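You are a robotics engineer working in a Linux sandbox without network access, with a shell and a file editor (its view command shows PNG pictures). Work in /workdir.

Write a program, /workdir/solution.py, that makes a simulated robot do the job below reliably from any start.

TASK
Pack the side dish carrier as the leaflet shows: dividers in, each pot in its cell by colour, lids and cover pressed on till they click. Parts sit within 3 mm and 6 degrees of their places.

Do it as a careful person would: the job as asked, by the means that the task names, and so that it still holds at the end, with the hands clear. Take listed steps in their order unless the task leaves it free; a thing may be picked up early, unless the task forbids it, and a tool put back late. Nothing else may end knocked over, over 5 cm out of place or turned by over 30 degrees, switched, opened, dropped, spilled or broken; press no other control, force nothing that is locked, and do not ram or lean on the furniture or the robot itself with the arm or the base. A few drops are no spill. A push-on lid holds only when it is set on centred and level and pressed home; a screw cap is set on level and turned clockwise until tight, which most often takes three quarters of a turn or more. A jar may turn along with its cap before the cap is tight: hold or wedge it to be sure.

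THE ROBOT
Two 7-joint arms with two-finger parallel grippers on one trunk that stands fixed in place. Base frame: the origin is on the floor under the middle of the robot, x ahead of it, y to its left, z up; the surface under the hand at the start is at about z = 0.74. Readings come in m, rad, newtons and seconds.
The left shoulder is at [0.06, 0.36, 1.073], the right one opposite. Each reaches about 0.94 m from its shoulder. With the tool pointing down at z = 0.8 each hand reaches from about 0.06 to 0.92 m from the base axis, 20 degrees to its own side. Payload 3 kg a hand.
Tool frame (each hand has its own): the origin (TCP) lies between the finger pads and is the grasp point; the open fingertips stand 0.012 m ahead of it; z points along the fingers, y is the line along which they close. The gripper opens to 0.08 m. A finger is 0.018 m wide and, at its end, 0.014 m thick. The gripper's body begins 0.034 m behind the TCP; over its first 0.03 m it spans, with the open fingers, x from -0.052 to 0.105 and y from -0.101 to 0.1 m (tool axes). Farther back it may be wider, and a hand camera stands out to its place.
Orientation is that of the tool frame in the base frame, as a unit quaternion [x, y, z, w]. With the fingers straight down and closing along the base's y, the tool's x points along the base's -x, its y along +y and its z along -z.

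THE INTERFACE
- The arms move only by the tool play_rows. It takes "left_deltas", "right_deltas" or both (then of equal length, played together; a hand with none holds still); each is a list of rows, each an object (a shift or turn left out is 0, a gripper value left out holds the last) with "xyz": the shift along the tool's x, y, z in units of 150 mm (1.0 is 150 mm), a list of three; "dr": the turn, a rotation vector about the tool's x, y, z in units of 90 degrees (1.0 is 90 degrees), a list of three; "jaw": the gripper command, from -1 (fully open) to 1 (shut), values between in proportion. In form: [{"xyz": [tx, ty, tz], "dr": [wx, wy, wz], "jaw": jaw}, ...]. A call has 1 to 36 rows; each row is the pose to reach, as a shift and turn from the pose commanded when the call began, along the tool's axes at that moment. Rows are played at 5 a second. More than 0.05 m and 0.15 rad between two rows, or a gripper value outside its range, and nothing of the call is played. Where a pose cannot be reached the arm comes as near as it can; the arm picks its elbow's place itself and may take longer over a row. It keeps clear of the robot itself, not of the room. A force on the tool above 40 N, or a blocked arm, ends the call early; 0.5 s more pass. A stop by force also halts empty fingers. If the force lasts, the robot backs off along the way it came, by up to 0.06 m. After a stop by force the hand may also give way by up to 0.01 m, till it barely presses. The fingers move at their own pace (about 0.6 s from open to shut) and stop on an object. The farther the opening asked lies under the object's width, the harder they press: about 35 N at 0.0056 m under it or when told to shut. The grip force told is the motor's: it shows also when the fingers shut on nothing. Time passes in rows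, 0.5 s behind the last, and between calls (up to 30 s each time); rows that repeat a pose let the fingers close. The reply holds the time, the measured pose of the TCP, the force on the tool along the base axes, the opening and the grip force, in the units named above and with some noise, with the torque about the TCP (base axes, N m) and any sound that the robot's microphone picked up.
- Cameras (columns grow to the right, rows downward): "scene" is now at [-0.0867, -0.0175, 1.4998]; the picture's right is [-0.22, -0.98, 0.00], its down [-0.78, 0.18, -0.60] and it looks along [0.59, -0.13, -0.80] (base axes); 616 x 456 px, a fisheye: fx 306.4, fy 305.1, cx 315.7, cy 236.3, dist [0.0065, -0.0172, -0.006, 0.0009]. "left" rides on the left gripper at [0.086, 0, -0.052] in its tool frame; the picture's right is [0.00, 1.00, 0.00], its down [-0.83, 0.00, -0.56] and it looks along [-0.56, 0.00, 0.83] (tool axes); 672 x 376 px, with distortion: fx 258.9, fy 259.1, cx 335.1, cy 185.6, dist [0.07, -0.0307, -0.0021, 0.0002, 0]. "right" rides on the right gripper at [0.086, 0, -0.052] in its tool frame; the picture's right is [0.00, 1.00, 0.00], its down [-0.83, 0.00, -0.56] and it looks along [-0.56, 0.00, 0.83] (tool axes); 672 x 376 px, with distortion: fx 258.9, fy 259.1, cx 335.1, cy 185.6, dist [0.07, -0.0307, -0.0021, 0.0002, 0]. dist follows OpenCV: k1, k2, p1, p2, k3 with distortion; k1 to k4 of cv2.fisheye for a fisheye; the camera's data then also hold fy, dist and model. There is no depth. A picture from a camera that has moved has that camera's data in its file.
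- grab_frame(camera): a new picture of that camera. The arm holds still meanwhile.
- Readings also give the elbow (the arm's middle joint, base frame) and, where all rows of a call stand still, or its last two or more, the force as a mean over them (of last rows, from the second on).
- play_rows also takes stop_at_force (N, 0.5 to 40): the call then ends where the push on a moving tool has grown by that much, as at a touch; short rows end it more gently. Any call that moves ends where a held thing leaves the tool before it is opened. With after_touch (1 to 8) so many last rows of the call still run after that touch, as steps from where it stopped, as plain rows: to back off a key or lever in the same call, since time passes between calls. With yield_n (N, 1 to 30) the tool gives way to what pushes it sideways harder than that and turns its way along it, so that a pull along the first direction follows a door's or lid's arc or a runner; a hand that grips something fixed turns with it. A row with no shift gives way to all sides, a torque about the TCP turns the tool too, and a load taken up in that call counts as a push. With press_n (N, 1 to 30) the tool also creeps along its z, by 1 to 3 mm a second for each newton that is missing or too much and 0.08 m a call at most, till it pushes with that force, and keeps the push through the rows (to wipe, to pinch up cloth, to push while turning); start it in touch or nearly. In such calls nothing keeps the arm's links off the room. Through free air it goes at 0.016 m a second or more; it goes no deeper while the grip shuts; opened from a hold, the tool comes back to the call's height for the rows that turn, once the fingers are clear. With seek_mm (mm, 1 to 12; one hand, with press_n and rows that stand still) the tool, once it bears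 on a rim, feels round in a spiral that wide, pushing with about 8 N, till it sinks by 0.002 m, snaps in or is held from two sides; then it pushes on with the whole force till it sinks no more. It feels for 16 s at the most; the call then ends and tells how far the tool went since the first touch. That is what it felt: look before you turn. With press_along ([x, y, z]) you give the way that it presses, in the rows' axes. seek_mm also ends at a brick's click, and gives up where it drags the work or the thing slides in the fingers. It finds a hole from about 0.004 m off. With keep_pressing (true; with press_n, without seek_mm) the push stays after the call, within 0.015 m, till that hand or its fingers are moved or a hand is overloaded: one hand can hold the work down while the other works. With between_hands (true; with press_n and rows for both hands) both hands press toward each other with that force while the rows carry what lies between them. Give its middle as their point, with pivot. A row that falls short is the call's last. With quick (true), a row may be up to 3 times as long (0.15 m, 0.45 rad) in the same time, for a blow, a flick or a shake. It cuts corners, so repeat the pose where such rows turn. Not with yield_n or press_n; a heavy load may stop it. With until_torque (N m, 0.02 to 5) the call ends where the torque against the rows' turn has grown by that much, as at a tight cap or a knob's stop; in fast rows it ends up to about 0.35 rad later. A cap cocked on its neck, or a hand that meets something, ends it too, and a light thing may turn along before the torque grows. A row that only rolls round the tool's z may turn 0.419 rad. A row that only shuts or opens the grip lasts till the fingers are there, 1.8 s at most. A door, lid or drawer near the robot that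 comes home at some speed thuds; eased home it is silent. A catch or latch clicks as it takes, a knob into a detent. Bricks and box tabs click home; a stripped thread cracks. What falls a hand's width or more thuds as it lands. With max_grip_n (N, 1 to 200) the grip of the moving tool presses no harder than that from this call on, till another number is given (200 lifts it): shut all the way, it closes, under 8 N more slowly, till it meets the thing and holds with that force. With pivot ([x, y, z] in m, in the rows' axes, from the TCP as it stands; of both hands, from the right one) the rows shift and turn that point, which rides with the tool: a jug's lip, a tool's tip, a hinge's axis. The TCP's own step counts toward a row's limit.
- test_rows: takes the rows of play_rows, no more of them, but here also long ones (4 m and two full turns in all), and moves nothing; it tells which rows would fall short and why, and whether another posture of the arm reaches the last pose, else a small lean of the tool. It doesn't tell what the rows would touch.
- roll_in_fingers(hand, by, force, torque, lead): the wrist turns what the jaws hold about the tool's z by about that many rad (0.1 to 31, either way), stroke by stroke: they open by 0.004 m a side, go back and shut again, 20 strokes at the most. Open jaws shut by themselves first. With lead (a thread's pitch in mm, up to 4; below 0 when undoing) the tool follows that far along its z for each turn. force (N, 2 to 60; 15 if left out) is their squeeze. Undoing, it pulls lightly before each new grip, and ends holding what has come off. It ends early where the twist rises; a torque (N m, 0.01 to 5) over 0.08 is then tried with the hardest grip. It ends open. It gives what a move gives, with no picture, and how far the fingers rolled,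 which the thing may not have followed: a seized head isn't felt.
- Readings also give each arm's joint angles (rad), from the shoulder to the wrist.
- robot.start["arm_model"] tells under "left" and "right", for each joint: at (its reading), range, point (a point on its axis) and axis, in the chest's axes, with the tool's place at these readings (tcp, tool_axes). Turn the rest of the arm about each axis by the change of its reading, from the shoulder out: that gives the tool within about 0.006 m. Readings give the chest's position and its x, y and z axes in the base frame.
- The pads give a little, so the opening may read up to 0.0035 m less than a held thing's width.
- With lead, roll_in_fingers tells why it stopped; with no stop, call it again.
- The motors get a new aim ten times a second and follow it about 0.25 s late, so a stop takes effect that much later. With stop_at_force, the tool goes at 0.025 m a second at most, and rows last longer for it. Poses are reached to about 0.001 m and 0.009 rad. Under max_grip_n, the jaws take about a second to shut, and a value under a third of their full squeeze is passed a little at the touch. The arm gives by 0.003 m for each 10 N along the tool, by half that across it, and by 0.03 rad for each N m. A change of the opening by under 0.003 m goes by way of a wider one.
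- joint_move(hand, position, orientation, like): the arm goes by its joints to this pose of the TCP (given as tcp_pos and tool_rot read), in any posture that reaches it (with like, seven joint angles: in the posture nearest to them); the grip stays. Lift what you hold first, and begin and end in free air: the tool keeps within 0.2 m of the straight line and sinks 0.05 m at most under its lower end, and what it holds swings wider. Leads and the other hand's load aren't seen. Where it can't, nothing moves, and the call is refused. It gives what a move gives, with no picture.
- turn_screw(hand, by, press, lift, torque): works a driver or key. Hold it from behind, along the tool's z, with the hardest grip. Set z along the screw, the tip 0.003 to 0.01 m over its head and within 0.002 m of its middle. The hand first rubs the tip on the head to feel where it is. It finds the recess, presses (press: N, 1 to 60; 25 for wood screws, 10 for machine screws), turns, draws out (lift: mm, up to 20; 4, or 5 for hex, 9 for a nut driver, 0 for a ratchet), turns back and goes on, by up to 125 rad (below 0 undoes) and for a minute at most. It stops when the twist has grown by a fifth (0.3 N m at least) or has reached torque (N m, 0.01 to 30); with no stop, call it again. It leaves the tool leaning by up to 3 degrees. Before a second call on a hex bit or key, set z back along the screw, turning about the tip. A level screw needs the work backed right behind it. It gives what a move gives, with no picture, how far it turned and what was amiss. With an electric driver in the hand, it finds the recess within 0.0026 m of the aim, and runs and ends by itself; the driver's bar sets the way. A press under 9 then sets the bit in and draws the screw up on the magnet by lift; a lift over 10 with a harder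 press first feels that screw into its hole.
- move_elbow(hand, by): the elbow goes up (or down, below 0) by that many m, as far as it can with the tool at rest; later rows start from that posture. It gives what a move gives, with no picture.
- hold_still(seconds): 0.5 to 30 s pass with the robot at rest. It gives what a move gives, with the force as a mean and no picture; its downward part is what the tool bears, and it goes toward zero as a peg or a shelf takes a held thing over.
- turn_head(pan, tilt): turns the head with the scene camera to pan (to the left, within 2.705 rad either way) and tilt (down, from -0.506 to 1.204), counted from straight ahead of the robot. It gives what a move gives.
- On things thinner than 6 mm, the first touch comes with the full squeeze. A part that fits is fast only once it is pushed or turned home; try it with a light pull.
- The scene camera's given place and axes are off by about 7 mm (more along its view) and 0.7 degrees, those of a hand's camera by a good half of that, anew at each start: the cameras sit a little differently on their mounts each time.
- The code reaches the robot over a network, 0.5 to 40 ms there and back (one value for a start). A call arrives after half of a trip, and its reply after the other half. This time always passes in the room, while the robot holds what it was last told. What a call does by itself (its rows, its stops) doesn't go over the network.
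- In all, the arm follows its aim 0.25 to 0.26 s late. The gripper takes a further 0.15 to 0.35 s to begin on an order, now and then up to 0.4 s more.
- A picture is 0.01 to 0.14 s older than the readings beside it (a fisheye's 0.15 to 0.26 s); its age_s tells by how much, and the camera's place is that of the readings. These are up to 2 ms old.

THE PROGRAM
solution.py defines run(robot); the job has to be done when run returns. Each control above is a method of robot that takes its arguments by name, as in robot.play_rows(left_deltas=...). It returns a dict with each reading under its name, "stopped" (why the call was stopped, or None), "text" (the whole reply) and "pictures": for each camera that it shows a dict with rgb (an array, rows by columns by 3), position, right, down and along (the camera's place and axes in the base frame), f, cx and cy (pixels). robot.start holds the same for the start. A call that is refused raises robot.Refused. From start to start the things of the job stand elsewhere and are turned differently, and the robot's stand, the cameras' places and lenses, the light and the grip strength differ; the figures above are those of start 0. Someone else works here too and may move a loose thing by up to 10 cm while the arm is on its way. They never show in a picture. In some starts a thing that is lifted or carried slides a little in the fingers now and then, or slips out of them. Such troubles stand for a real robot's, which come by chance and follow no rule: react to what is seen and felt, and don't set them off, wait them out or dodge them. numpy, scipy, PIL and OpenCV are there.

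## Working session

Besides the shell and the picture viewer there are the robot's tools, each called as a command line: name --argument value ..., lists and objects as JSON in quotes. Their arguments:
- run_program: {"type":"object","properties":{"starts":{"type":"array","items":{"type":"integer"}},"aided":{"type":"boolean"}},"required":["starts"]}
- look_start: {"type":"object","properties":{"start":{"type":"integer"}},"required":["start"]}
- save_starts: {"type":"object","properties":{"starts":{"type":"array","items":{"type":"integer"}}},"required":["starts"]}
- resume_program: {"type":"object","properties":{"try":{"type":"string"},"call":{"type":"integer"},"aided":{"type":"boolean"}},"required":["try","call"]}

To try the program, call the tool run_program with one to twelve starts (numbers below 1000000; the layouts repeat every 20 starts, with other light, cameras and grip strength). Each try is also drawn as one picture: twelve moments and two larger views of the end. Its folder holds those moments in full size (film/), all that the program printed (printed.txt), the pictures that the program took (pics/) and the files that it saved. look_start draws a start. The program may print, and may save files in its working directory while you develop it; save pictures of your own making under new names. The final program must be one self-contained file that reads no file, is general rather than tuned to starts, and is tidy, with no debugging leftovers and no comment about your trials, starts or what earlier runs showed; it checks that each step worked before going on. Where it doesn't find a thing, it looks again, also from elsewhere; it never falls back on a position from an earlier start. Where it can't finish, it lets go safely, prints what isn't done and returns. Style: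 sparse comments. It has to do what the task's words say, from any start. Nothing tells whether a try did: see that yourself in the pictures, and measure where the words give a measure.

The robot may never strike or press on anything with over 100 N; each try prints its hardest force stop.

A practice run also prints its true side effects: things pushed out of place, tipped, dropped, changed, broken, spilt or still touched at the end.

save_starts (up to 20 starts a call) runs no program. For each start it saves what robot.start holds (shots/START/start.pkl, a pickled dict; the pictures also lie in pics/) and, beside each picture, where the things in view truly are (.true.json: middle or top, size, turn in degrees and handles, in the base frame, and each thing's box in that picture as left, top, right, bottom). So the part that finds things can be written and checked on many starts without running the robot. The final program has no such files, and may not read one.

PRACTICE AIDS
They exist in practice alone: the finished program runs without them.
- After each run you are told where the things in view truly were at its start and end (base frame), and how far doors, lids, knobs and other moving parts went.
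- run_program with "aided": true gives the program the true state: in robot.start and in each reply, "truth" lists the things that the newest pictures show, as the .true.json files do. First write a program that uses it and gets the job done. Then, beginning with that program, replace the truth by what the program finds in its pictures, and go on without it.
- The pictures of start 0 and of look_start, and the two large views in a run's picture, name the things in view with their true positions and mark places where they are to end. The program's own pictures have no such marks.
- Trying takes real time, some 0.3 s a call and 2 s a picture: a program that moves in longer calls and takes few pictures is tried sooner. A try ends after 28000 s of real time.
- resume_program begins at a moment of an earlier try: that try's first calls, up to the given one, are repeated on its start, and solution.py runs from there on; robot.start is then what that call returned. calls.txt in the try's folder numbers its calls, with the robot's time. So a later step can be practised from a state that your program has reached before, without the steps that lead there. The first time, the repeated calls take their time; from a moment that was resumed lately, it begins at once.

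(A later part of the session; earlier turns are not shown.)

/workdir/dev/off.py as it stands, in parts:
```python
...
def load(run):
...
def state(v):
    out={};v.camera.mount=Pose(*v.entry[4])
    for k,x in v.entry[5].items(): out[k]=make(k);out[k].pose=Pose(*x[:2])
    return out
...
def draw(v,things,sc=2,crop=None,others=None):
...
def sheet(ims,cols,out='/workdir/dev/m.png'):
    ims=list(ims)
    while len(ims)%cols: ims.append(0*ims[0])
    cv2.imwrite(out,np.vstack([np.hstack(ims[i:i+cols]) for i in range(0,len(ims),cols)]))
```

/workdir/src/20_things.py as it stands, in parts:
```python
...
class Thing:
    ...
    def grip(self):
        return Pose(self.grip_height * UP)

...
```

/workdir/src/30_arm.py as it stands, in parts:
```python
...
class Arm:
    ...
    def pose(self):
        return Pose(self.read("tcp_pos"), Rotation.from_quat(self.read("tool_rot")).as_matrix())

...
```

```bash
cd /workdir; grep -v '^  #' runs/010_start6/trace.txt | cut -c1-190; tail -22 runs/010_start6/trace.txt | cut -c1-220
```

```text
detect cover True 0.00->1.00  at [ 0.4963 -0.4259  0.74  ] y2.113 moved 1054.6  1s
detect pan True 0.00->0.75  at [ 0.5497 -0.0325  0.74  ] y1.572 moved 1041.2 err[-1.3 -2.5] 1s
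detect lid of the red pot True 0.00->1.00  at [ 0.5691 -0.212   0.74  ] y-0.000 moved 957.3 err[0.1 0. ] 0s
detect lid of the green pot True 0.00->1.00  at [ 0.3675 -0.1769  0.74  ] y-0.000 moved 845.0 err[-0.5  0.1] 0s
detect lid of the yellow pot True 0.00->1.00  at [ 0.4723 -0.2024  0.74  ] y-0.000 moved 900.9 err[-0.7  0.6] 0s
detect lid of the black pot True 0.00->1.00  at [ 0.4029 -0.0228  0.74  ] y-0.000 moved 842.9 err[-0.1  0.2] 0s
detect lid of the white pot True 0.00->1.00  at [0.4185 0.1025 0.74  ] y-0.000 moved 856.3 err[0.5 0.5] 0s
detect lid of the blue pot True 0.00->1.00  at [ 0.681  -0.3185  0.74  ] y-0.000 moved 1054.9 err[-1.   0.5] 1s
detect red pot True 0.00->0.89  at [0.4462 0.298  0.74  ] y-0.000 moved 914.1 err[0.2 1. ] 0s
detect green pot True 0.00->0.96  at [0.6987 0.1752 0.74  ] y-0.000 moved 1032.7 err[-0.3  0.2] 0s
detect yellow pot True 0.00->0.93  at [0.5561 0.2933 0.74  ] y-0.000 moved 971.0 err[1.1 1.3] 0s
detect blue pot True 0.00->0.95  at [0.6183 0.1677 0.74  ] y-0.000 moved 978.8 err[ 0.3 -0.3] 1s
detect black pot True 0.00->0.98  at [0.4179 0.1964 0.74  ] y-0.000 moved 872.2 err[0.9 0.4] 1s
detect white pot True 0.00->0.90  at [0.7254 0.2582 0.74  ] y-0.000 moved 1067.9 err[1.4 1.2] 1s
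detect cover True 0.29->1.00  at [ 0.5004 -0.4267  0.74  ] y2.122 moved 5.3  1s
detect long divider True 0.00->0.79  at [ 0.7283 -0.0029  0.745 ] y1.825 moved 1100.1 err[0.3 0.1] 2s
detect left short divider True 0.00->0.77  at [ 0.6703 -0.018   0.745 ] y1.825 moved 1037.5 err[0.3 0. ] 1s
detect right short divider True 0.00->0.67  at [ 0.6992 -0.0104  0.745 ] y1.821 moved 1058.4 err[ 0.2 -0.4] 9s
detect leaflet True 0.00->0.92  at [0.8356 0.0443 0.74  ] y-1.761 moved 1282.4  0s
PLAN long divider left [ 0.  0. 32.] [0. 0. 0.] 3.14 0
track long divider True 0.68->0.68 fit 0.76 [-0.2  0.8  0. ] [0 0 2] at [ 0.7283 -0.0029  0.745 ] y-1.316 moved 0.0 err[0.3 0.1] 0s
check_grip long divider None 0.96->0.96 fit 0.99 [-0.2  0.  -0.4] [ 0 -4  0] at [ 0.5498 -0.0309  0.792 ] y-1.559 moved 0.0 err[-0.2  0.1] 0s
track pan True 0.87->0.88 fit 0.88 [-0.3  0.7  0. ] [ 0  0 -2] at [ 0.5503 -0.0294  0.74  ] y1.581 moved 1.0 err[-0.7  0.6] 0s
track pan True 0.95->1.00 fit 1.00 [ 0.6 -0.7  0. ] [0 0 2] at [ 0.5508 -0.0301  0.74  ] y1.583 moved 1.1 err[-0.2 -0.1] 0s
track long divider True 0.93->0.93 fit 0.93 [-0.4 -0.   0. ] [ 0  0 -4] at [ 0.5511 -0.031   0.744 ] y-1.562 moved 0.8 err[ 0.1 -2. ] 0s
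INSPECT [('long divider', True, 1.1)]
PLAN left short divider left [-18.   0.  32.] [0. 0. 0.] 3.14 0
detect left short divider True 0.56->0.60  at [ 0.6698 -0.0168  0.745 ] y1.825 moved 1.3 err[-0.2  1.2] 0s
track left short divider True 0.56->0.60 fit 0.60 [-0.4  1.2  0. ] [ 0  0 -1] at [ 0.6698 -0.0168  0.745 ] y-1.317 moved 1.3 err[-0.2  1.2] 0s
check_grip left short divider None 0.80->0.80 fit 0.95 [ 1.5  0.  -0.1] [0 5 0] at [0.5502 0.0049 0.7916] y0.006 moved 0.0 err[-0.8 -0.1] 0s
track pan True 0.91->0.91 fit 0.90 [-0.   0.2  0. ] [ 0  0 -2] at [ 0.5508 -0.0301  0.74  ] y1.583 moved 0.0 err[-0.2 -0.1] 0s
track pan True 1.00->1.00 fit 1.00 [-0.2  0.2  0. ] [0 0 2] at [ 0.5506 -0.03    0.74  ] y1.585 moved 0.6 err[-0.4  0. ] 0s
track left short divider True 0.64->0.95 fit 0.95 [1.8 0.5 0. ] [ 0  0 -3] at [0.551  0.0046 0.744 ] y0.013 moved 2.0 err[0.  0.6] 0s
INSPECT [('left short divider', True, 1.1)]
PLAN right short divider left [-18.   0.  32.] [0. 0. 0.] 3.14 0
track right short divider True 0.69->0.69 fit 0.71 [-0.4  0.9  0. ] [0 0 6] at [ 0.6992 -0.0104  0.745 ] y-1.320 moved 0.0 err[ 0.2 -0.4] 0s
check_grip right short divider None 0.60->0.60 fit 0.61 [0.2 0.  0.2] [ 0 -7  0] at [ 0.5511 -0.065   0.7914] y0.008 moved 0.0 err[0.1 0. ] 0s
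track pan True 0.76->0.90 fit 0.90 [1.  0.2 0. ] [ 0  0 -5] at [ 0.5516 -0.0297  0.74  ] y1.580 moved 1.7 err[0.6 0.3] 0s
track pan True 0.94->1.00 fit 1.00 [-0.9 -0.3  0. ] [0 0 2] at [ 0.5507 -0.03    0.74  ] y1.582 moved 1.2 err[-0.3 -0. ] 0s
track right short divider True 0.99->0.90 fit 0.90 [0.5 0.2 0. ] [ 0  0 -1] at [ 0.552  -0.0636  0.744 ] y0.009 moved 0.6 err[0.  0.4] 0s
INSPECT [('right short divider', True, 1.1)]
PLAN red pot left [ 0.   0.  47.5] [0. 0. 0.] 6.02 0.79
track red pot True 0.75->0.92 fit 0.92 [-0.  -0.7  0. ] [0 0 0] at [0.4462 0.2973 0.74  ] y-0.262 moved 0.7 err[0.2 0.3] 0s
check_grip red pot None 0.87->0.87 fit 0.85 [-0.2  0.   0.2] [0 0 0] at [0.5834 0.0381 0.7929] y-0.773 moved 0.0 err[0.4 0.1] 0s
track pan True 1.00->1.00 fit 1.00 [0.5 0.1 0. ] [ 0  0 -1] at [ 0.5507 -0.03    0.74  ] y1.582 moved 0.0 err[-0.3 -0. ] 0s
track pan True 1.00->1.00 fit 1.00 [ 0.1 -0.1  0. ] [0 0 0] at [ 0.5509 -0.0301  0.74  ] y1.582 moved 0.2 err[-0.1 -0.1] 0s
track red pot True 1.00->1.00 fit 1.00 [0.2 0.1 0. ] [0 0 0] at [0.5842 0.0389 0.744 ] y-0.770 moved 0.2 err[ 0.2 -0.1] 0s
INSPECT [('red pot', True, 0.6)]
PLAN green pot left [ 0.   0.  47.5] [0. 0. 0.] 5.5 0.79
track green pot True 0.88->0.87 fit 0.87 [-0.4  0.4  0. ] [0 0 0] at [0.6983 0.1756 0.74  ] y-0.785 moved 0.5 err[-0.7  0.6] 0s
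check_grip green pot None 0.82->0.82 fit 0.84 [ 0.2  0.  -0.6] [  0 -25   0] at [ 0.5843 -0.0298  0.7919] y-0.777 moved 0.0 err[0.3 0.2] 0s
track pan True 1.00->1.00 fit 1.00 [0.4 0.5 0. ] [ 0  0 -2] at [ 0.5509 -0.0301  0.74  ] y1.582 moved 0.0 err[-0.1 -0.1] 0s
track pan True 1.00->1.00 fit 1.00 [-0.1  0.4  0. ] [0 0 0] at [ 0.5508 -0.0297  0.74  ] y1.583 moved 0.4 err[-0.2  0.3] 0s
track green pot True 0.83->0.98 fit 0.98 [-0.7 -0.5  0. ] [0 0 0] at [ 0.5856 -0.0304  0.744 ] y-0.777 moved 0.9 err[-0.4 -0.4] 0s
INSPECT [('green pot', True, 1.3)]
PLAN yellow pot left [ 0.   0.  47.5] [0. 0. 0.] 6.02 0.79
track yellow pot True 0.52->0.99 fit 0.99 [-0.8 -1.1  0. ] [0 0 0] at [0.5553 0.2922 0.74  ] y-0.262 moved 1.3 err[0.3 0.2] 0s
check_grip yellow pot None 0.55->0.55 fit 0.49 [ 0.   0.  -0.1] [ 0 -9  0] at [ 0.5861 -0.0977  0.792 ] y-0.769 moved 0.0 err[0.1 0.3] 0s
track pan True 1.00->1.00 fit 1.00 [0.4 0.  0. ] [0 0 2] at [ 0.5508 -0.0297  0.74  ] y1.583 moved 0.0 err[-0.2  0.3] 0s
track pan True 1.00->1.00 fit 1.00 [ 0.2 -0.1  0. ] [0 0 0] at [ 0.551  -0.0298  0.74  ] y1.583 moved 0.2 err[0.  0.2] 0s
track yellow pot True 1.00->1.00 fit 1.00 [-0.1 -0.3 -0. ] [0 0 0] at [ 0.5859 -0.098   0.744 ] y-0.769 moved 0.3 err[ 0.9 -0. ] 0s
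INSPECT [('yellow pot', True, 0.6)]
PLAN black pot left [ 0.   0.  47.5] [0. 0. 0.] 5.76 0.79
track black pot True 0.61->0.81 fit 0.81 [-1.2  0.6  0. ] [0 0 0] at [0.4167 0.197  0.74  ] y-0.524 moved 1.4 err[-0.3  1. ] 0s
PRINT The black pot has slid by 2 mm in the fingers.
check_grip black pot None 0.51->0.81 fit 0.81 [ 1.2  0.  -0.2] [  0 -16   0] at [0.5185 0.0377 0.7904] y-0.771 moved 2.1 err[ 0.5 -0.3] 0s
track pan True 1.00->1.00 fit 1.00 [-0.1 -0.   0. ] [ 0  0 -2] at [ 0.551  -0.0298  0.74  ] y1.583 moved 0.0 err[0.  0.2] 0s
track pan True 0.99->1.00 fit 1.00 [ 0.1 -0.4  0. ] [0 0 1] at [ 0.5511 -0.0302  0.74  ] y1.584 moved 0.6 err[ 0.1 -0.2] 0s
track black pot True 0.44->0.78 fit 0.78 [ 0.3 -1.6 -0. ] [0 0 0] at [0.5168 0.036  0.744 ] y-0.770 moved 1.6 err[ 0.8 -2. ] 0s
INSPECT [('black pot', True, 1.5)]
PLAN white pot left [ 0.   0.  47.5] [0. 0. 0.] 6.02 0.79
track white pot True 0.51->0.96 fit 0.96 [-1.5 -0.8  0. ] [0 0 0] at [0.724  0.2573 0.74  ] y-0.262 moved 1.7 err[-0.   0.3] 0s
check_grip white pot None 0.76->0.76 fit 0.79 [-0.9 -0.   0.7] [ 0 -5  0] at [ 0.5169 -0.0309  0.7915] y-0.769 moved 0.0 err[-0.1  0.1] 0s
track pan True 1.00->1.00 fit 1.00 [0.1 0.5 0. ] [ 0  0 -3] at [ 0.5511 -0.0302  0.74  ] y1.584 moved 0.0 err[ 0.1 -0.2] 0s
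track pan True 0.99->0.99 fit 0.99 [-0.2  0.4  0. ] [ 0  0 -1] at [ 0.5509 -0.0298  0.74  ] y1.583 moved 0.6 err[-0.1  0.2] 0s
track white pot True 0.80->0.80 fit 0.80 [-0.  -0.2 -0. ] [0 0 0] at [ 0.5164 -0.0303  0.744 ] y-0.770 moved 0.2 err[0.4 0.7] 0s
INSPECT [('white pot', True, 0.6)]
PLAN blue pot left [ 0.   0.  47.5] [0. 0. 0.] 6.02 0.79
track blue pot True 0.98->0.98 fit 0.98 [-0.4  0.1  0. ] [0 0 0] at [0.618  0.1678 0.74  ] y-0.262 moved 0.4 err[-0.  -0.2] 0s
check_grip blue pot None 0.89->0.89 fit 0.90 [-0.3 -0.  -0.2] [  0 -10   0] at [ 0.518  -0.0983  0.7908] y-0.773 moved 0.0 err[-0.   0.7] 0s
detect pan False 0.77->0.77  at [ 0.5509 -0.0298  0.74  ] y1.583 moved 0.0 err[-0.1  0.2] 0s
track pan True 0.77->0.77 fit 0.77 [0.4 0.2 0. ] [0 0 0] at [ 0.5509 -0.0298  0.74  ] y1.583 moved 0.0 err[-0.1  0.2] 0s
track pan True 1.00->1.00 fit 1.00 [ 0. -0.  0.] [0 0 0] at [ 0.5509 -0.0299  0.74  ] y1.582 moved 0.1 err[-0.1  0.1] 0s
track blue pot True 1.00->1.00 fit 1.00 [ 0.2 -0.2 -0. ] [0 0 0] at [ 0.5187 -0.0974  0.744 ] y-0.771 moved 0.3 err[-0.3 -0.4] 0s
INSPECT [('blue pot', True, 1.3)]
PLAN lid of the red pot right [ 0.   0.  23.5] [0. 0. 0.] 1.57 1.83
track lid of the red pot True 1.00->1.00 fit 1.00 [ 0.2 -0.1  0. ] [0 0 0] at [ 0.5692 -0.2121  0.74  ] y1.571 moved 0.3 err[ 0.2 -0.1] 0s
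PRINT The lid of the red pot has slid by 7 mm in the fingers.
check_grip lid of the red pot None 0.18->0.40 fit 0.27 [-1.5 -0.   1.9] [ 0 -8  0] at [0.5823 0.0355 0.851 ] y1.066 moved 7.5 err[-1.7 -3.5] 0s
track pan True 0.99->0.99 fit 1.00 [-0.1 -0.5  0. ] [ 0  0 -4] at [ 0.5509 -0.0299  0.74  ] y1.582 moved 0.0 err[-0.1  0.1] 0s
track red pot True 1.00->1.00 fit 0.92 [-0.6 -0.9 -0. ] [0 0 0] at [0.5843 0.0391 0.744 ] y-0.771 moved 0.0 err[0.3 0.1] 0s
track pan True 0.99->0.97 fit 0.97 [ 0.2 -0.4  0. ] [ 0  0 -3] at [ 0.5512 -0.0303  0.74  ] y1.579 moved 0.9 err[ 0.2 -0.3] 0s
track lid of the red pot True 0.40->1.00 fit 1.00 [ 0.1  2.3 -0. ] [0 0 0] at [0.5869 0.041  0.7835] y1.073 moved 2.3 err[-0.1  0. ] 0s
INSPECT [('lid of the red pot', False, 3.8)]
PLAN lid of the red pot right [ 0.   0.  23.5] [0. 0. 0.] 5.76 2.09
detect pan False 0.97->0.97  at [ 0.5512 -0.0303  0.74  ] y1.579 moved 0.0 err[ 0.2 -0.3] 0s
track pan True 0.97->0.97 fit 0.96 [-0.2 -0.1  0. ] [0 0 3] at [ 0.5512 -0.0303  0.74  ] y1.579 moved 0.0 err[ 0.2 -0.3] 0s
track lid of the red pot True 0.98->0.98 fit 0.98 [-0.2  0.2 -0. ] [0 0 0] at [0.5867 0.0412 0.7835] y0.549 moved 0.3 err[-0.3  0.2] 0s
check_grip lid of the red pot None 0.64->0.64 fit 0.71 [-0.4  0.   0.9] [  0 -48   0] at [0.5845 0.0381 0.8072] y0.530 moved 0.0 err[-0.5  0.1] 0s
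detect pan False 0.50->0.50  at [ 0.5512 -0.0303  0.74  ] y1.579 moved 0.0 err[ 0.2 -0.3] 0s
track pan False 0.50->0.50 fit 0.50 [-0.   0.2  0. ] [ 0  0 -2] at [ 0.5512 -0.0303  0.74  ] y1.579 moved 0.0 err[ 0.2 -0.3] 0s
PRINT Giving up: the pan is not where it was.
  #189 t313.8 r n6 [ 0.5547 -0.0208  0.9333] y1.08 e[-1.2 -0.  -0.4] [ 0 -1  0] F[0.7, 0.0, -0.1] w0.0796    | [0.665, 0.517, -0.017, 1.662, -0.159, 1.333, -0.36]
  #190 picture 53 right
track pan True 0.99->0.97 fit 0.97 [ 0.2 -0.4  0. ] [ 0  0 -3] at [ 0.5512 -0.0303  0.74  ] y1.579 moved 0.9 err[ 0.2 -0.3] 0s
track lid of the red pot True 0.40->1.00 fit 1.00 [ 0.1  2.3 -0. ] [0 0 0] at [0.5869 0.041  0.7835] y1.073 moved 2.3 err[-0.1  0. ] 0s
INSPECT [('lid of the red pot', False, 3.8)]
PLAN lid of the red pot right [ 0.   0.  23.5] [0. 0. 0.] 5.76 2.09
  #191 t316.1 r n7 [0.566  0.0282 0.9096] y0.55 e[ 0.9  0.5 -0.6] [-3 -3  2] F[-0.3, -0.2, 0.2] w0.0796    | [0.689, 0.459, -0.037, 1.868, 0.016, 0.817, 0.094]
  #192 picture 54 right
detect pan False 0.97->0.97  at [ 0.5512 -0.0303  0.74  ] y1.579 moved 0.0 err[ 0.2 -0.3] 0s
track pan True 0.97->0.97 fit 0.96 [-0.2 -0.1  0. ] [0 0 3] at [ 0.5512 -0.0303  0.74  ] y1.579 moved 0.0 err[ 0.2 -0.3] 0s
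track lid of the red pot True 0.98->0.98 fit 0.98 [-0.2  0.2 -0. ] [0 0 0] at [0.5867 0.0412 0.7835] y0.549 moved 0.3 err[-0.3  0.2] 0s
  #193 t317.9 r n4 [0.5868 0.0414 0.837 ] y0.55 e[0.1 0.2 0. ] [ 2 -1  2] F[-0.8, 0.1, -0.1] w0.0449    | [0.672, 0.648, -0.024, 1.766, 0.026, 0.724, 0.084]
  #194 t320.0 r n8 [0.5865 0.0416 0.8065] y0.55 e[-0.2  0.4 -0.5] [ 2 -1  2] F[0.8, -0.6, -0.2] w0.0449 {'stop_at_force': 4}   | [0.67, 0.707, -0.021, 1.756, 0.024, 0.677, 0.084]
  #195 picture 55 right
  #196 t321.6 r n3 [0.5866 0.0406 0.8064] y0.55 e[-0.1 -0.6 -0.6] [-5 -4  2] F[0.2, 0.0, 1.1] w0.0147 {'max_grip_n': 30}   | [0.675, 0.707, -0.026, 1.754, 0.019, 0.682, 0.089]
  #197 t322.9 r n4 [0.5864 0.0411 0.8217] y0.55 e[-0.2 -0.1 -0.2] [-5 -3  2] F[-1.1, 0.0, -0.9] w0.0147    | [0.675, 0.677, -0.026, 1.759, 0.017, 0.707, 0.091]
  #198 t324.1 r n3 [0.5841 0.0379 0.8301] y0.53 e[-0.2  0.1 -0.3] [ 1 -2 -2] F[-0.2, 0.4, -1.2] w0.0147    | [0.674, 0.649, -0.026, 1.782, 0.024, 0.707, 0.103]
  #199 picture 56 right
check_grip lid of the red pot None 0.64->0.64 fit 0.71 [-0.4  0.   0.9] [  0 -48   0] at [0.5845 0.0381 0.8072] y0.530 moved 0.0 err[-0.5  0.1] 0s
detect pan False 0.50->0.50  at [ 0.5512 -0.0303  0.74  ] y1.579 moved 0.0 err[ 0.2 -0.3] 0s
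track pan False 0.50->0.50 fit 0.50 [-0.   0.2  0. ] [ 0  0 -2] at [ 0.5512 -0.0303  0.74  ] y1.579 moved 0.0 err[ 0.2 -0.3] 0s
PRINT Giving up: the pan is not where it was.
```

View /workdir/runs/010_start6/film.png

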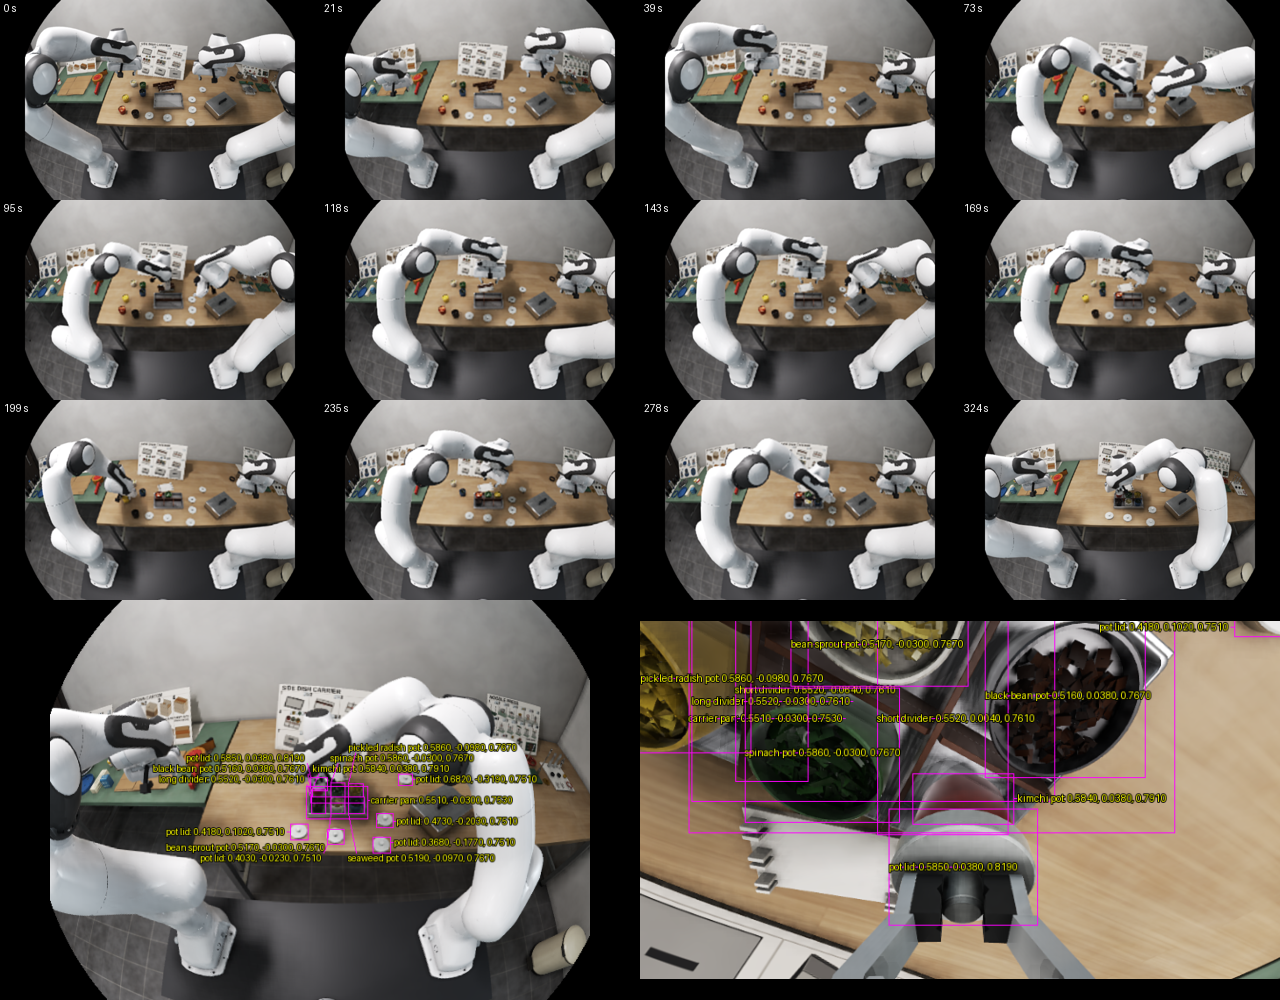

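```bash
cd /workdir; for s in 9 14; do echo == $s; grep -E 'check_grip|PRINT|INSPECT' runs/010_start$s/trace.txt | cut -c1-150;  tail -22 runs/010_start$s/trace.txt | cut -c1-330; done; grep -v '^  #' runs/010_start2/trace.txt | cut -c1-120 | tail -22
```

```text
== 9
check_grip long divider None 0.82->0.82 fit 0.85 [0.4 0.  0.9] [ 0 -3  0] at [ 0.603  -0.1707  0.7913] y1.571 moved 0.0 err[-0.   0.3] 0s
INSPECT [('long divider', True, 0.6)]
check_grip left short divider None 0.93->0.93 fit 0.95 [-0.5  0.   0.4] [  0 -10   0] at [ 0.6044 -0.1357  0.7918] y0.004 moved 0.0 err[0.4 0.3] 0s
INSPECT [('left short divider', True, 1.0)]
check_grip right short divider None 0.98->0.98 fit 0.94 [-0.6 -0.   0.4] [ 0 -2  0] at [ 0.6044 -0.2035  0.7936] y0.006 moved 0.0 err[ 0.4 -0.5] 0s
INSPECT [('right short divider', True, 1.0)]
check_grip red pot None 0.93->0.93 fit 0.95 [-1.3  0.   0.4] [  0 -27   0] at [ 0.6382 -0.102   0.7899] y0.784 moved 0.0 err[ 0.2 -0. ] 0s
INSPECT [('red pot', True, 0.5)]
check_grip green pot None 0.92->0.92 fit 0.90 [-0.3  0.  -0.2] [  0 -25   0] at [ 0.64   -0.1701  0.7905] y0.790 moved 0.0 err[-0.  -0.1] 0s
INSPECT [('green pot', True, 1.1)]
check_grip yellow pot None 0.95->0.95 fit 0.95 [-0.   0.   0.3] [  0 -13   0] at [ 0.639  -0.2379  0.7912] y0.784 moved 0.0 err[0.  0.1] 0s
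INSPECT [('yellow pot', True, 0.4)]
check_grip black pot None 0.63->0.63 fit 0.84 [ 1.9  0.  -0.1] [ 0 16  0] at [ 0.5717 -0.1025  0.7913] y0.786 moved 0.0 err[-0.3 -0.5] 0s
INSPECT [('black pot', True, 0.6)]
check_grip white pot None 0.60->0.60 fit 0.67 [-1.6  0.   0.5] [ 0 -5  0] at [ 0.5708 -0.1688  0.7927] y-0.780 moved 0.0 err[ 0.8 -0.8] 0s
INSPECT [('white pot', True, 0.3)]
check_grip blue pot None 0.85->0.85 fit 0.87 [ 0.3 -0.   0.4] [ 0 -4  0] at [ 0.5712 -0.2373  0.7912] y-0.600 moved 0.0 err[ 0.2 -0.3] 0s
INSPECT [('blue pot', False, 2.2)]
check_grip blue pot None 0.93->0.93 fit 0.96 [-0.  -0.   0.7] [ 0 13  0] at [ 0.5727 -0.2454  0.7923] y0.788 moved 0.0 err[0.7 0.6] 0s
INSPECT [('blue pot', True, 2.0)]
check_grip lid of the red pot None 0.24->0.24 fit 0.31 [ 0.2 -0.   0.1] [  0 -24   0] at [ 0.6387 -0.1021  0.8583] y0.785 moved 0.0 err[-0.3 -0.1] 0s
PRINT Giving up: the right arm did not arrive (out of reach).
INSPECT [('blue pot', True, 2.0)]
PLAN lid of the red pot right [ 0.   0.  24.7] [0.  0.2 0. ] 1.31 0.0
  #189 t319.9 r n8 [ 0.5331 -0.3872  0.8657] y1.31 e[ 0.9  0.9 -1. ] [ 1 -4  1] F[0.5, 0.3, -0.5] w0.0795    | [-0.084, 0.159, 0.026, 2.492, -0.009, 0.487, -1.361]
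  #190 picture 54 right
track lid of the red pot True 1.00->1.00 fit 1.00 [-0.2  0.1  0. ] [0 0 0] at [ 0.5386 -0.3633  0.74  ] y1.309 moved 0.2 err[-0.4 -0.3] 0s
  #191 t321.4 r n4 [ 0.5402 -0.3581  0.7934] y1.31 e[ 0.1 -0.6 -0.7] [ 1 -2 -3] F[0.1, -0.5, -0.7] w0.0505    | [0.122, 0.384, -0.096, 2.393, -0.365, 0.449, -0.939]
  #192 t323.5 r n8 [ 0.5393 -0.3632  0.7655] y1.31 e[0.7 0.1 0.8] [ 1 -2 -3] F[0.5, 0.2, 0.3] w0.045 {'stop_at_force': 4}   | [0.122, 0.461, -0.11, 2.375, -0.384, 0.389, -0.923]
  #193 picture 55 right
  #194 t325.9 r n3 [ 0.5392 -0.3632  0.7656] y1.31 e[0.6 0.1 0.9] [ 1  0 -4] F[0.6, 0.4, -0.9] w0.0146 {'max_grip_n': 30}   | [0.122, 0.461, -0.11, 2.377, -0.384, 0.389, -0.923]
  #195 t327.2 r n4 [ 0.5393 -0.3633  0.7794] y1.31 e[ 0.6  0.  -0.4] [ 1  0 -3] F[-0.3, 1.2, -0.6] w0.0146    | [0.115, 0.422, -0.103, 2.388, -0.377, 0.417, -0.934]
  #196 t331.0 r n16 [ 0.6389 -0.1021  0.8839] y0.79 e[ 0.2 -0.5 -0.2] [6 2 2] F[0.1, -0.7, 0.2] w0.0146    | [0.419, 0.578, 0.017, 1.709, -0.084, 1.045, -0.304]
  #197 picture 56 right
check_grip lid of the red pot None 0.24->0.24 fit 0.31 [ 0.2 -0.   0.1] [  0 -24   0] at [ 0.6387 -0.1021  0.8583] y0.785 moved 0.0 err[-0.3 -0.1] 0s
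track pan True 1.00->1.00 fit 1.00 [ 0.4 -0.4  0. ] [ 0  0 -3] at [ 0.6052 -0.1698  0.74  ] y1.573 moved 0.0 err[0.2 0.2] 0s
track red pot True 0.76->0.76 fit 1.00 [-0.3 -1.1 -0. ] [0 0 0] at [ 0.6385 -0.1018  0.744 ] y0.783 moved 0.0 err[0.5 1.2] 0s
  #198 t332.9 r n6 [ 0.638  -0.1017  0.826 ] y0.79 e[-0.7 -0.1  0.9] [6 2 4] F[0.6, 0.2, -0.7] w0.0146    | [0.419, 0.674, 0.017, 1.71, -0.091, 0.946, -0.293]
  #199 t334.8 r n6 [ 0.6391 -0.1014  0.8089] y0.79 e[0.4 0.2 4.8] [4 1 4] F[0.7, -0.3, 0.2] w0.0146 {'stop_at_force': 4} TOUCH {'heard': 'snap'} | [0.419, 0.709, 0.017, 1.702, -0.094, 0.92, -0.29]
  #200 t336.3 r n5 [ 0.6398 -0.1015  0.8088] y0.79 e[ 0.7 -0.1 -0.1] [4 1 4] F[-4.5, -2.5, 14.2] w0.0146 {'press_n': 15}   | [0.419, 0.712, 0.017, 1.696, -0.094, 0.922, -0.29]
  #201 t338.5 r n2 [ 0.6397 -0.1016  0.8089] y0.79 e[-0.1 -0.1  0.1] [4 1 4] F[-0.6, 0.1, -0.9] w0.0302    | [0.419, 0.71, 0.017, 1.696, -0.096, 0.923, -0.29]
  #202 t339.8 r n4 [ 0.6394 -0.1019  0.8319] y0.79 e[-0.3 -0.3 -7. ] [4 1 4] F[0.0, 0.7, -0.4] w0.0302    | [0.417, 0.667, 0.019, 1.707, -0.094, 0.958, -0.291]
PRINT Giving up: the right arm did not arrive (out of reach).
  #203 t343.2 r n14 [ 0.4204 -0.5195  0.9987] y-0.20 e[ 0.4  0.5 -1.3] [0 2 0] F[0.9, 0.8, 0.1] w0.0302    | [-0.084, -0.387, -0.339, 2.656, -0.168, 0.86, -0.089]
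== 14
check_grip long divider None 0.63->0.63 fit 0.88 [ 1.8 -0.   2.5] [ 0 29  0] at [ 0.5052 -0.0055  0.7919] y-1.559 moved 0.0 err[0.2 0.5] 0s
INSPECT [('long divider', True, 2.5)]
check_grip left short divider None 0.78->0.78 fit 0.67 [-0.9  0.   0.4] [  0 -13   0] at [0.504  0.0281 0.7924] y-0.000 moved 0.0 err[-0.   0.1] 0s
INSPECT [('left short divider', True, 0.3)]
PRINT The right short divider has slid by 6 mm in the fingers.
check_grip right short divider None 0.73->0.96 fit 0.96 [-1.1 -0.  -2.8] [  0 -51   0] at [ 0.5057 -0.0398  0.7886] y0.004 moved 6.2 err[0.7 0.2] 0s
INSPECT [('right short divider', True, 1.7)]
check_grip red pot None 0.86->0.86 fit 0.93 [-1.5 -0.   0.1] [  0 -31   0] at [0.538  0.0641 0.7924] y-0.775 moved 0.0 err[-0.   0.1] 0s
INSPECT [('red pot', True, 0.5)]
check_grip green pot None 0.87->0.87 fit 0.87 [-0.9 -0.   0.2] [  0 -20   0] at [ 0.5405 -0.0049  0.7925] y-0.775 moved 0.0 err[-0.5  0.1] 0s
INSPECT [('green pot', True, 0.7)]
check_grip yellow pot None 0.95->0.95 fit 0.95 [-1.4  0.  -0.1] [  0 -31   0] at [ 0.5392 -0.0735  0.7916] y-0.784 moved 0.0 err[ 0.2 -0.5] 0s
INSPECT [('yellow pot', True, 0.3)]
check_grip black pot None 0.67->0.67 fit 0.88 [ 0. -0. -1.] [  0 -51   0] at [0.4693 0.0623 0.7907] y-0.775 moved 0.0 err[-0.7  0.3] 0s
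INSPECT [('black pot', True, 1.7)]
check_grip white pot None 0.72->0.72 fit 0.86 [-3.1 -0.   0.8] [  0 -41   0] at [ 0.4707 -0.0053  0.7916] y-0.781 moved 0.0 err[-0.3 -0.3] 0s
INSPECT [('white pot', True, 0.4)]
check_grip blue pot None 0.95->0.95 fit 1.00 [-1.3 -0.   0.4] [  0 -25   0] at [ 0.4713 -0.073   0.791 ] y-0.781 moved 0.0 err[0.3 0. ] 0s
INSPECT [('blue pot', True, 0.4)]
check_grip lid of the red pot None 0.92->0.92 fit 0.96 [-0.5 -0.   1. ] [ 0 -3  0] at [0.539  0.0647 0.8594] y-1.042 moved 0.0 err[ 0.  -0.3] 0s
PRINT Giving up: the left arm did not arrive (out of reach).
INSPECT [('blue pot', True, 0.4)]
PLAN lid of the red pot left [ 0.   0.  24.7] [0.  0.2 0. ] 4.71 6.02
  #170 t276.3 l n9 [ 0.5298 -0.1578  0.8668] y-1.57 e[ 0.  -0.4  0.1] [4 1 0] F[-0.1, 0.2, -0.2] w0.0801    | [0.469, 0.757, 0.445, 1.567, -0.386, 0.908, -0.52]
  #171 picture 50 left
track lid of the red pot True 1.00->1.00 fit 1.00 [-0.2  0.   0. ] [0 0 0] at [ 0.5296 -0.183   0.74  ] y-1.571 moved 0.2 err[-0.4  0. ] 0s
  #172 t277.8 l n4 [ 0.5305 -0.1896  0.7945] y-1.57 e[ 0.9 -0.7  0.4] [ 3 -2  4] F[0.0, -0.1, 0.7] w0.0447    | [0.67, 1.04, 0.339, 1.187, -0.464, 1.15, -0.461]
  #173 t279.9 l n8 [ 0.5298 -0.1829  0.7651] y-1.57 e[0.2 0.1 0.4] [ 3 -2  4] F[0.1, -0.2, 0.8] w0.0447 {'stop_at_force': 4}   | [0.667, 1.073, 0.326, 1.204, -0.475, 1.098, -0.454]
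  #174 picture 51 left
  #175 t281.5 l n3 [ 0.5298 -0.1829  0.7651] y-1.57 e[0.2 0.1 0.4] [ 3 -2  4] F[-0.5, -0.3, 0.5] w0.015 {'max_grip_n': 30}   | [0.667, 1.073, 0.326, 1.204, -0.475, 1.098, -0.454]
  #176 t282.8 l n4 [ 0.531  -0.1827  0.78  ] y-1.57 e[1.4 0.3 0.2] [ 2 -2  4] F[-0.1, -0.5, -0.6] w0.015    | [0.661, 1.045, 0.332, 1.215, -0.469, 1.115, -0.459]
  #177 t286.3 l n15 [0.539  0.0647 0.8845] y-1.04 e[-0.1  0.7  0.9] [1 0 1] F[0.2, 0.1, -0.5] w0.015    | [0.293, 0.403, 0.295, 2.019, -0.255, 0.932, -0.291]
  #178 picture 52 left
check_grip lid of the red pot None 0.92->0.92 fit 0.96 [-0.5 -0.   1. ] [ 0 -3  0] at [0.539  0.0647 0.8594] y-1.042 moved 0.0 err[ 0.  -0.3] 0s
track pan True 1.00->1.00 fit 1.00 [-0.2 -0.6  0. ] [ 0  0 -3] at [ 0.5052 -0.0047  0.74  ] y1.577 moved 0.0 err[0.2 0.3] 0s
track red pot True 0.55->0.55 fit 1.00 [-0.8 -0.7 -0. ] [0 0 0] at [0.5391 0.0639 0.744 ] y-0.781 moved 0.0 err[0.1 0.9] 0s
  #179 t288.2 l n6 [0.539  0.0637 0.8256] y-1.04 e[-0.1 -0.3  1. ] [1 0 1] F[-0.6, 0.0, -0.1] w0.015    | [0.316, 0.522, 0.265, 2.014, -0.307, 0.826, -0.251]
  #180 t290.0 l n6 [0.5387 0.0627 0.8082] y-1.04 e[-0.4 -1.3  4.6] [1 0 1] F[0.2, -0.7, -0.5] w0.015 {'stop_at_force': 4} TOUCH {'heard': 'snap'} | [0.325, 0.559, 0.255, 2.007, -0.321, 0.798, -0.239]
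  #181 t291.5 l n5 [0.5393 0.0622 0.8075] y-1.04 e[ 0.6 -0.5 -0.7] [-2  0  1] F[-5.0, 1.5, 14.9] w0.015 {'press_n': 15}   | [0.323, 0.562, 0.255, 2.005, -0.321, 0.794, -0.241]
  #182 t293.5 l n2 [0.5393 0.0623 0.8076] y-1.04 e[0.  0.1 0.1] [ 2 -2  0] F[0.3, -0.3, -0.4] w0.0299    | [0.325, 0.56, 0.255, 2.005, -0.323, 0.798, -0.237]
  #183 t294.8 l n4 [0.5393 0.0632 0.8307] y-1.04 e[ 0.   0.9 -6.9] [1 0 1] F[0.2, -1.0, 0.6] w0.0299    | [0.314, 0.511, 0.267, 2.014, -0.302, 0.836, -0.255]
PRINT Giving up: the left arm did not arrive (out of reach).
  #184 t298.1 l n14 [0.4194 0.5188 1.0006] y0.20 e[-0.6 -1.2  0.6] [ 2 -2 -4] F[-0.3, -0.5, 0.7] w0.0299    | [-0.278, -0.38, -0.14, 2.662, -0.07, 0.855, -0.164]
detect lid of the black pot True 0.00->1.00  at [ 0.412  -0.0638  0.74  ] y-0.000 moved 849.4 err[0.  0.2] 0s
detect lid of the white pot True 0.00->1.00  at [0.4132 0.1288 0.74  ] y-0.000 moved 857.3 err[ 0.2 -0.2] 0s
detect lid of the blue pot True 0.00->1.00  at [0.415  0.0228 0.74  ] y-0.000 moved 848.7 err[-0.  -0.2] 0s
detect red pot True 0.00->0.76  at [0.4125 0.3371 0.74  ] y-0.000 moved 911.8 err[0.5 1.1] 1s
detect green pot True 0.00->0.82  at [0.5488 0.2355 0.74  ] y-0.000 moved 950.9 err[-202.2   44.5] 0s
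detect yellow pot True 0.00->0.94  at [0.5578 0.3279 0.74  ] y-0.000 moved 983.0 err[ 0.8 -0.1] 1s
detect blue pot False 0.00->0.00  at [0. 0. 0.] y-0.000 moved 0.0 err[-549. -236.] 2s
detect black pot True 0.00->0.89  at [0.435 0.217 0.74 ] y-0.000 moved 885.4 err[ 1. -1.] 0s
detect white pot True 0.00->0.76  at [0.6761 0.3461 0.74  ] y-0.000 moved 1060.4 err[2.1 0.1] 2s
detect cover True 0.61->1.00  at [ 0.5754 -0.3217  0.74  ] y2.889 moved 5.3  1s
detect long divider True 0.00->0.74  at [0.7543 0.036  0.745 ] y1.941 moved 1114.7 err[0.3 0. ] 1s
detect left short divider True 0.00->0.80  at [0.6984 0.0148 0.745 ] y1.939 moved 1053.9 err[ 0.4 -0.2] 1s
detect right short divider True 0.00->0.73  at [0.7636 0.6335 0.745 ] y1.800 moved 1305.7 err[ 37.6 608.5] 8s
detect leaflet True 0.00->0.92  at [0.8322 0.0032 0.74  ] y-1.521 moved 1309.9  0s
detect blue pot False 0.00->0.05  at [0. 0. 0.] y-0.000 moved 0.0 err[-549. -236.] 0s
detect blue pot False 0.00->0.00  at [0. 0. 0.] y-0.000 moved 0.0 err[-549. -236.] 0s
detect blue pot False 0.00->0.00  at [0. 0. 0.] y-0.000 moved 0.0 err[-549. -236.] 0s
detect blue pot False 0.00->0.01  at [0. 0. 0.] y-0.000 moved 0.0 err[-549. -236.] 0s
detect blue pot False 0.00->0.03  at [0. 0. 0.] y-0.000 moved 0.0 err[-549. -236.] 0s
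detect blue pot False 0.00->0.00  at [0. 0. 0.] y-0.000 moved 0.0 err[-549. -236.] 0s
detect blue pot False 0.00->0.00  at [0. 0. 0.] y-0.000 moved 0.0 err[-549. -236.] 0s
PRINT Giving up: the blue pot is nowhere to be seen standing on the table.
```

```bash
cd /workdir/dev; cat > sv.py <<'EOF'
"""sv.py cols scale RUN:idx[:name[:w:h]] ... draws the believed state on logged pictures"""
from off import *
cols,sc=int(sys.argv[1]),float(sys.argv[2]);C={};ims=[]
for a in sys.argv[3:]:
    r,i,*rest=a.split(':')
    if r not in C: C[r]=load(r.replace('s','_start'))[0]
    v=C[r][int(i)];S=state(v)
    T=[t for k,t in S.items() if not rest or k==rest[0].replace('_',' ')]
    crop=(T[0].pose@(T[0].grip.p*.6),int(rest[1]),int(rest[2])) if len(rest)>1 else None
    im=draw(v,T,sc,crop,list(S.values()));cv2.putText(im,a,(3,12),0,.4,(0,255,255),1);ims.append(im)
sheet(ims,cols)
EOF
python sv.py 2 1 010s6:50:lid_of_the_red_pot 010s6:51:lid_of_the_red_pot 010s6:52:lid_of_the_red_pot 010s6:53 010s9:52:lid_of_the_red_pot 010s14:52:lid_of_the_red_pot
```

```text
(no output)
```

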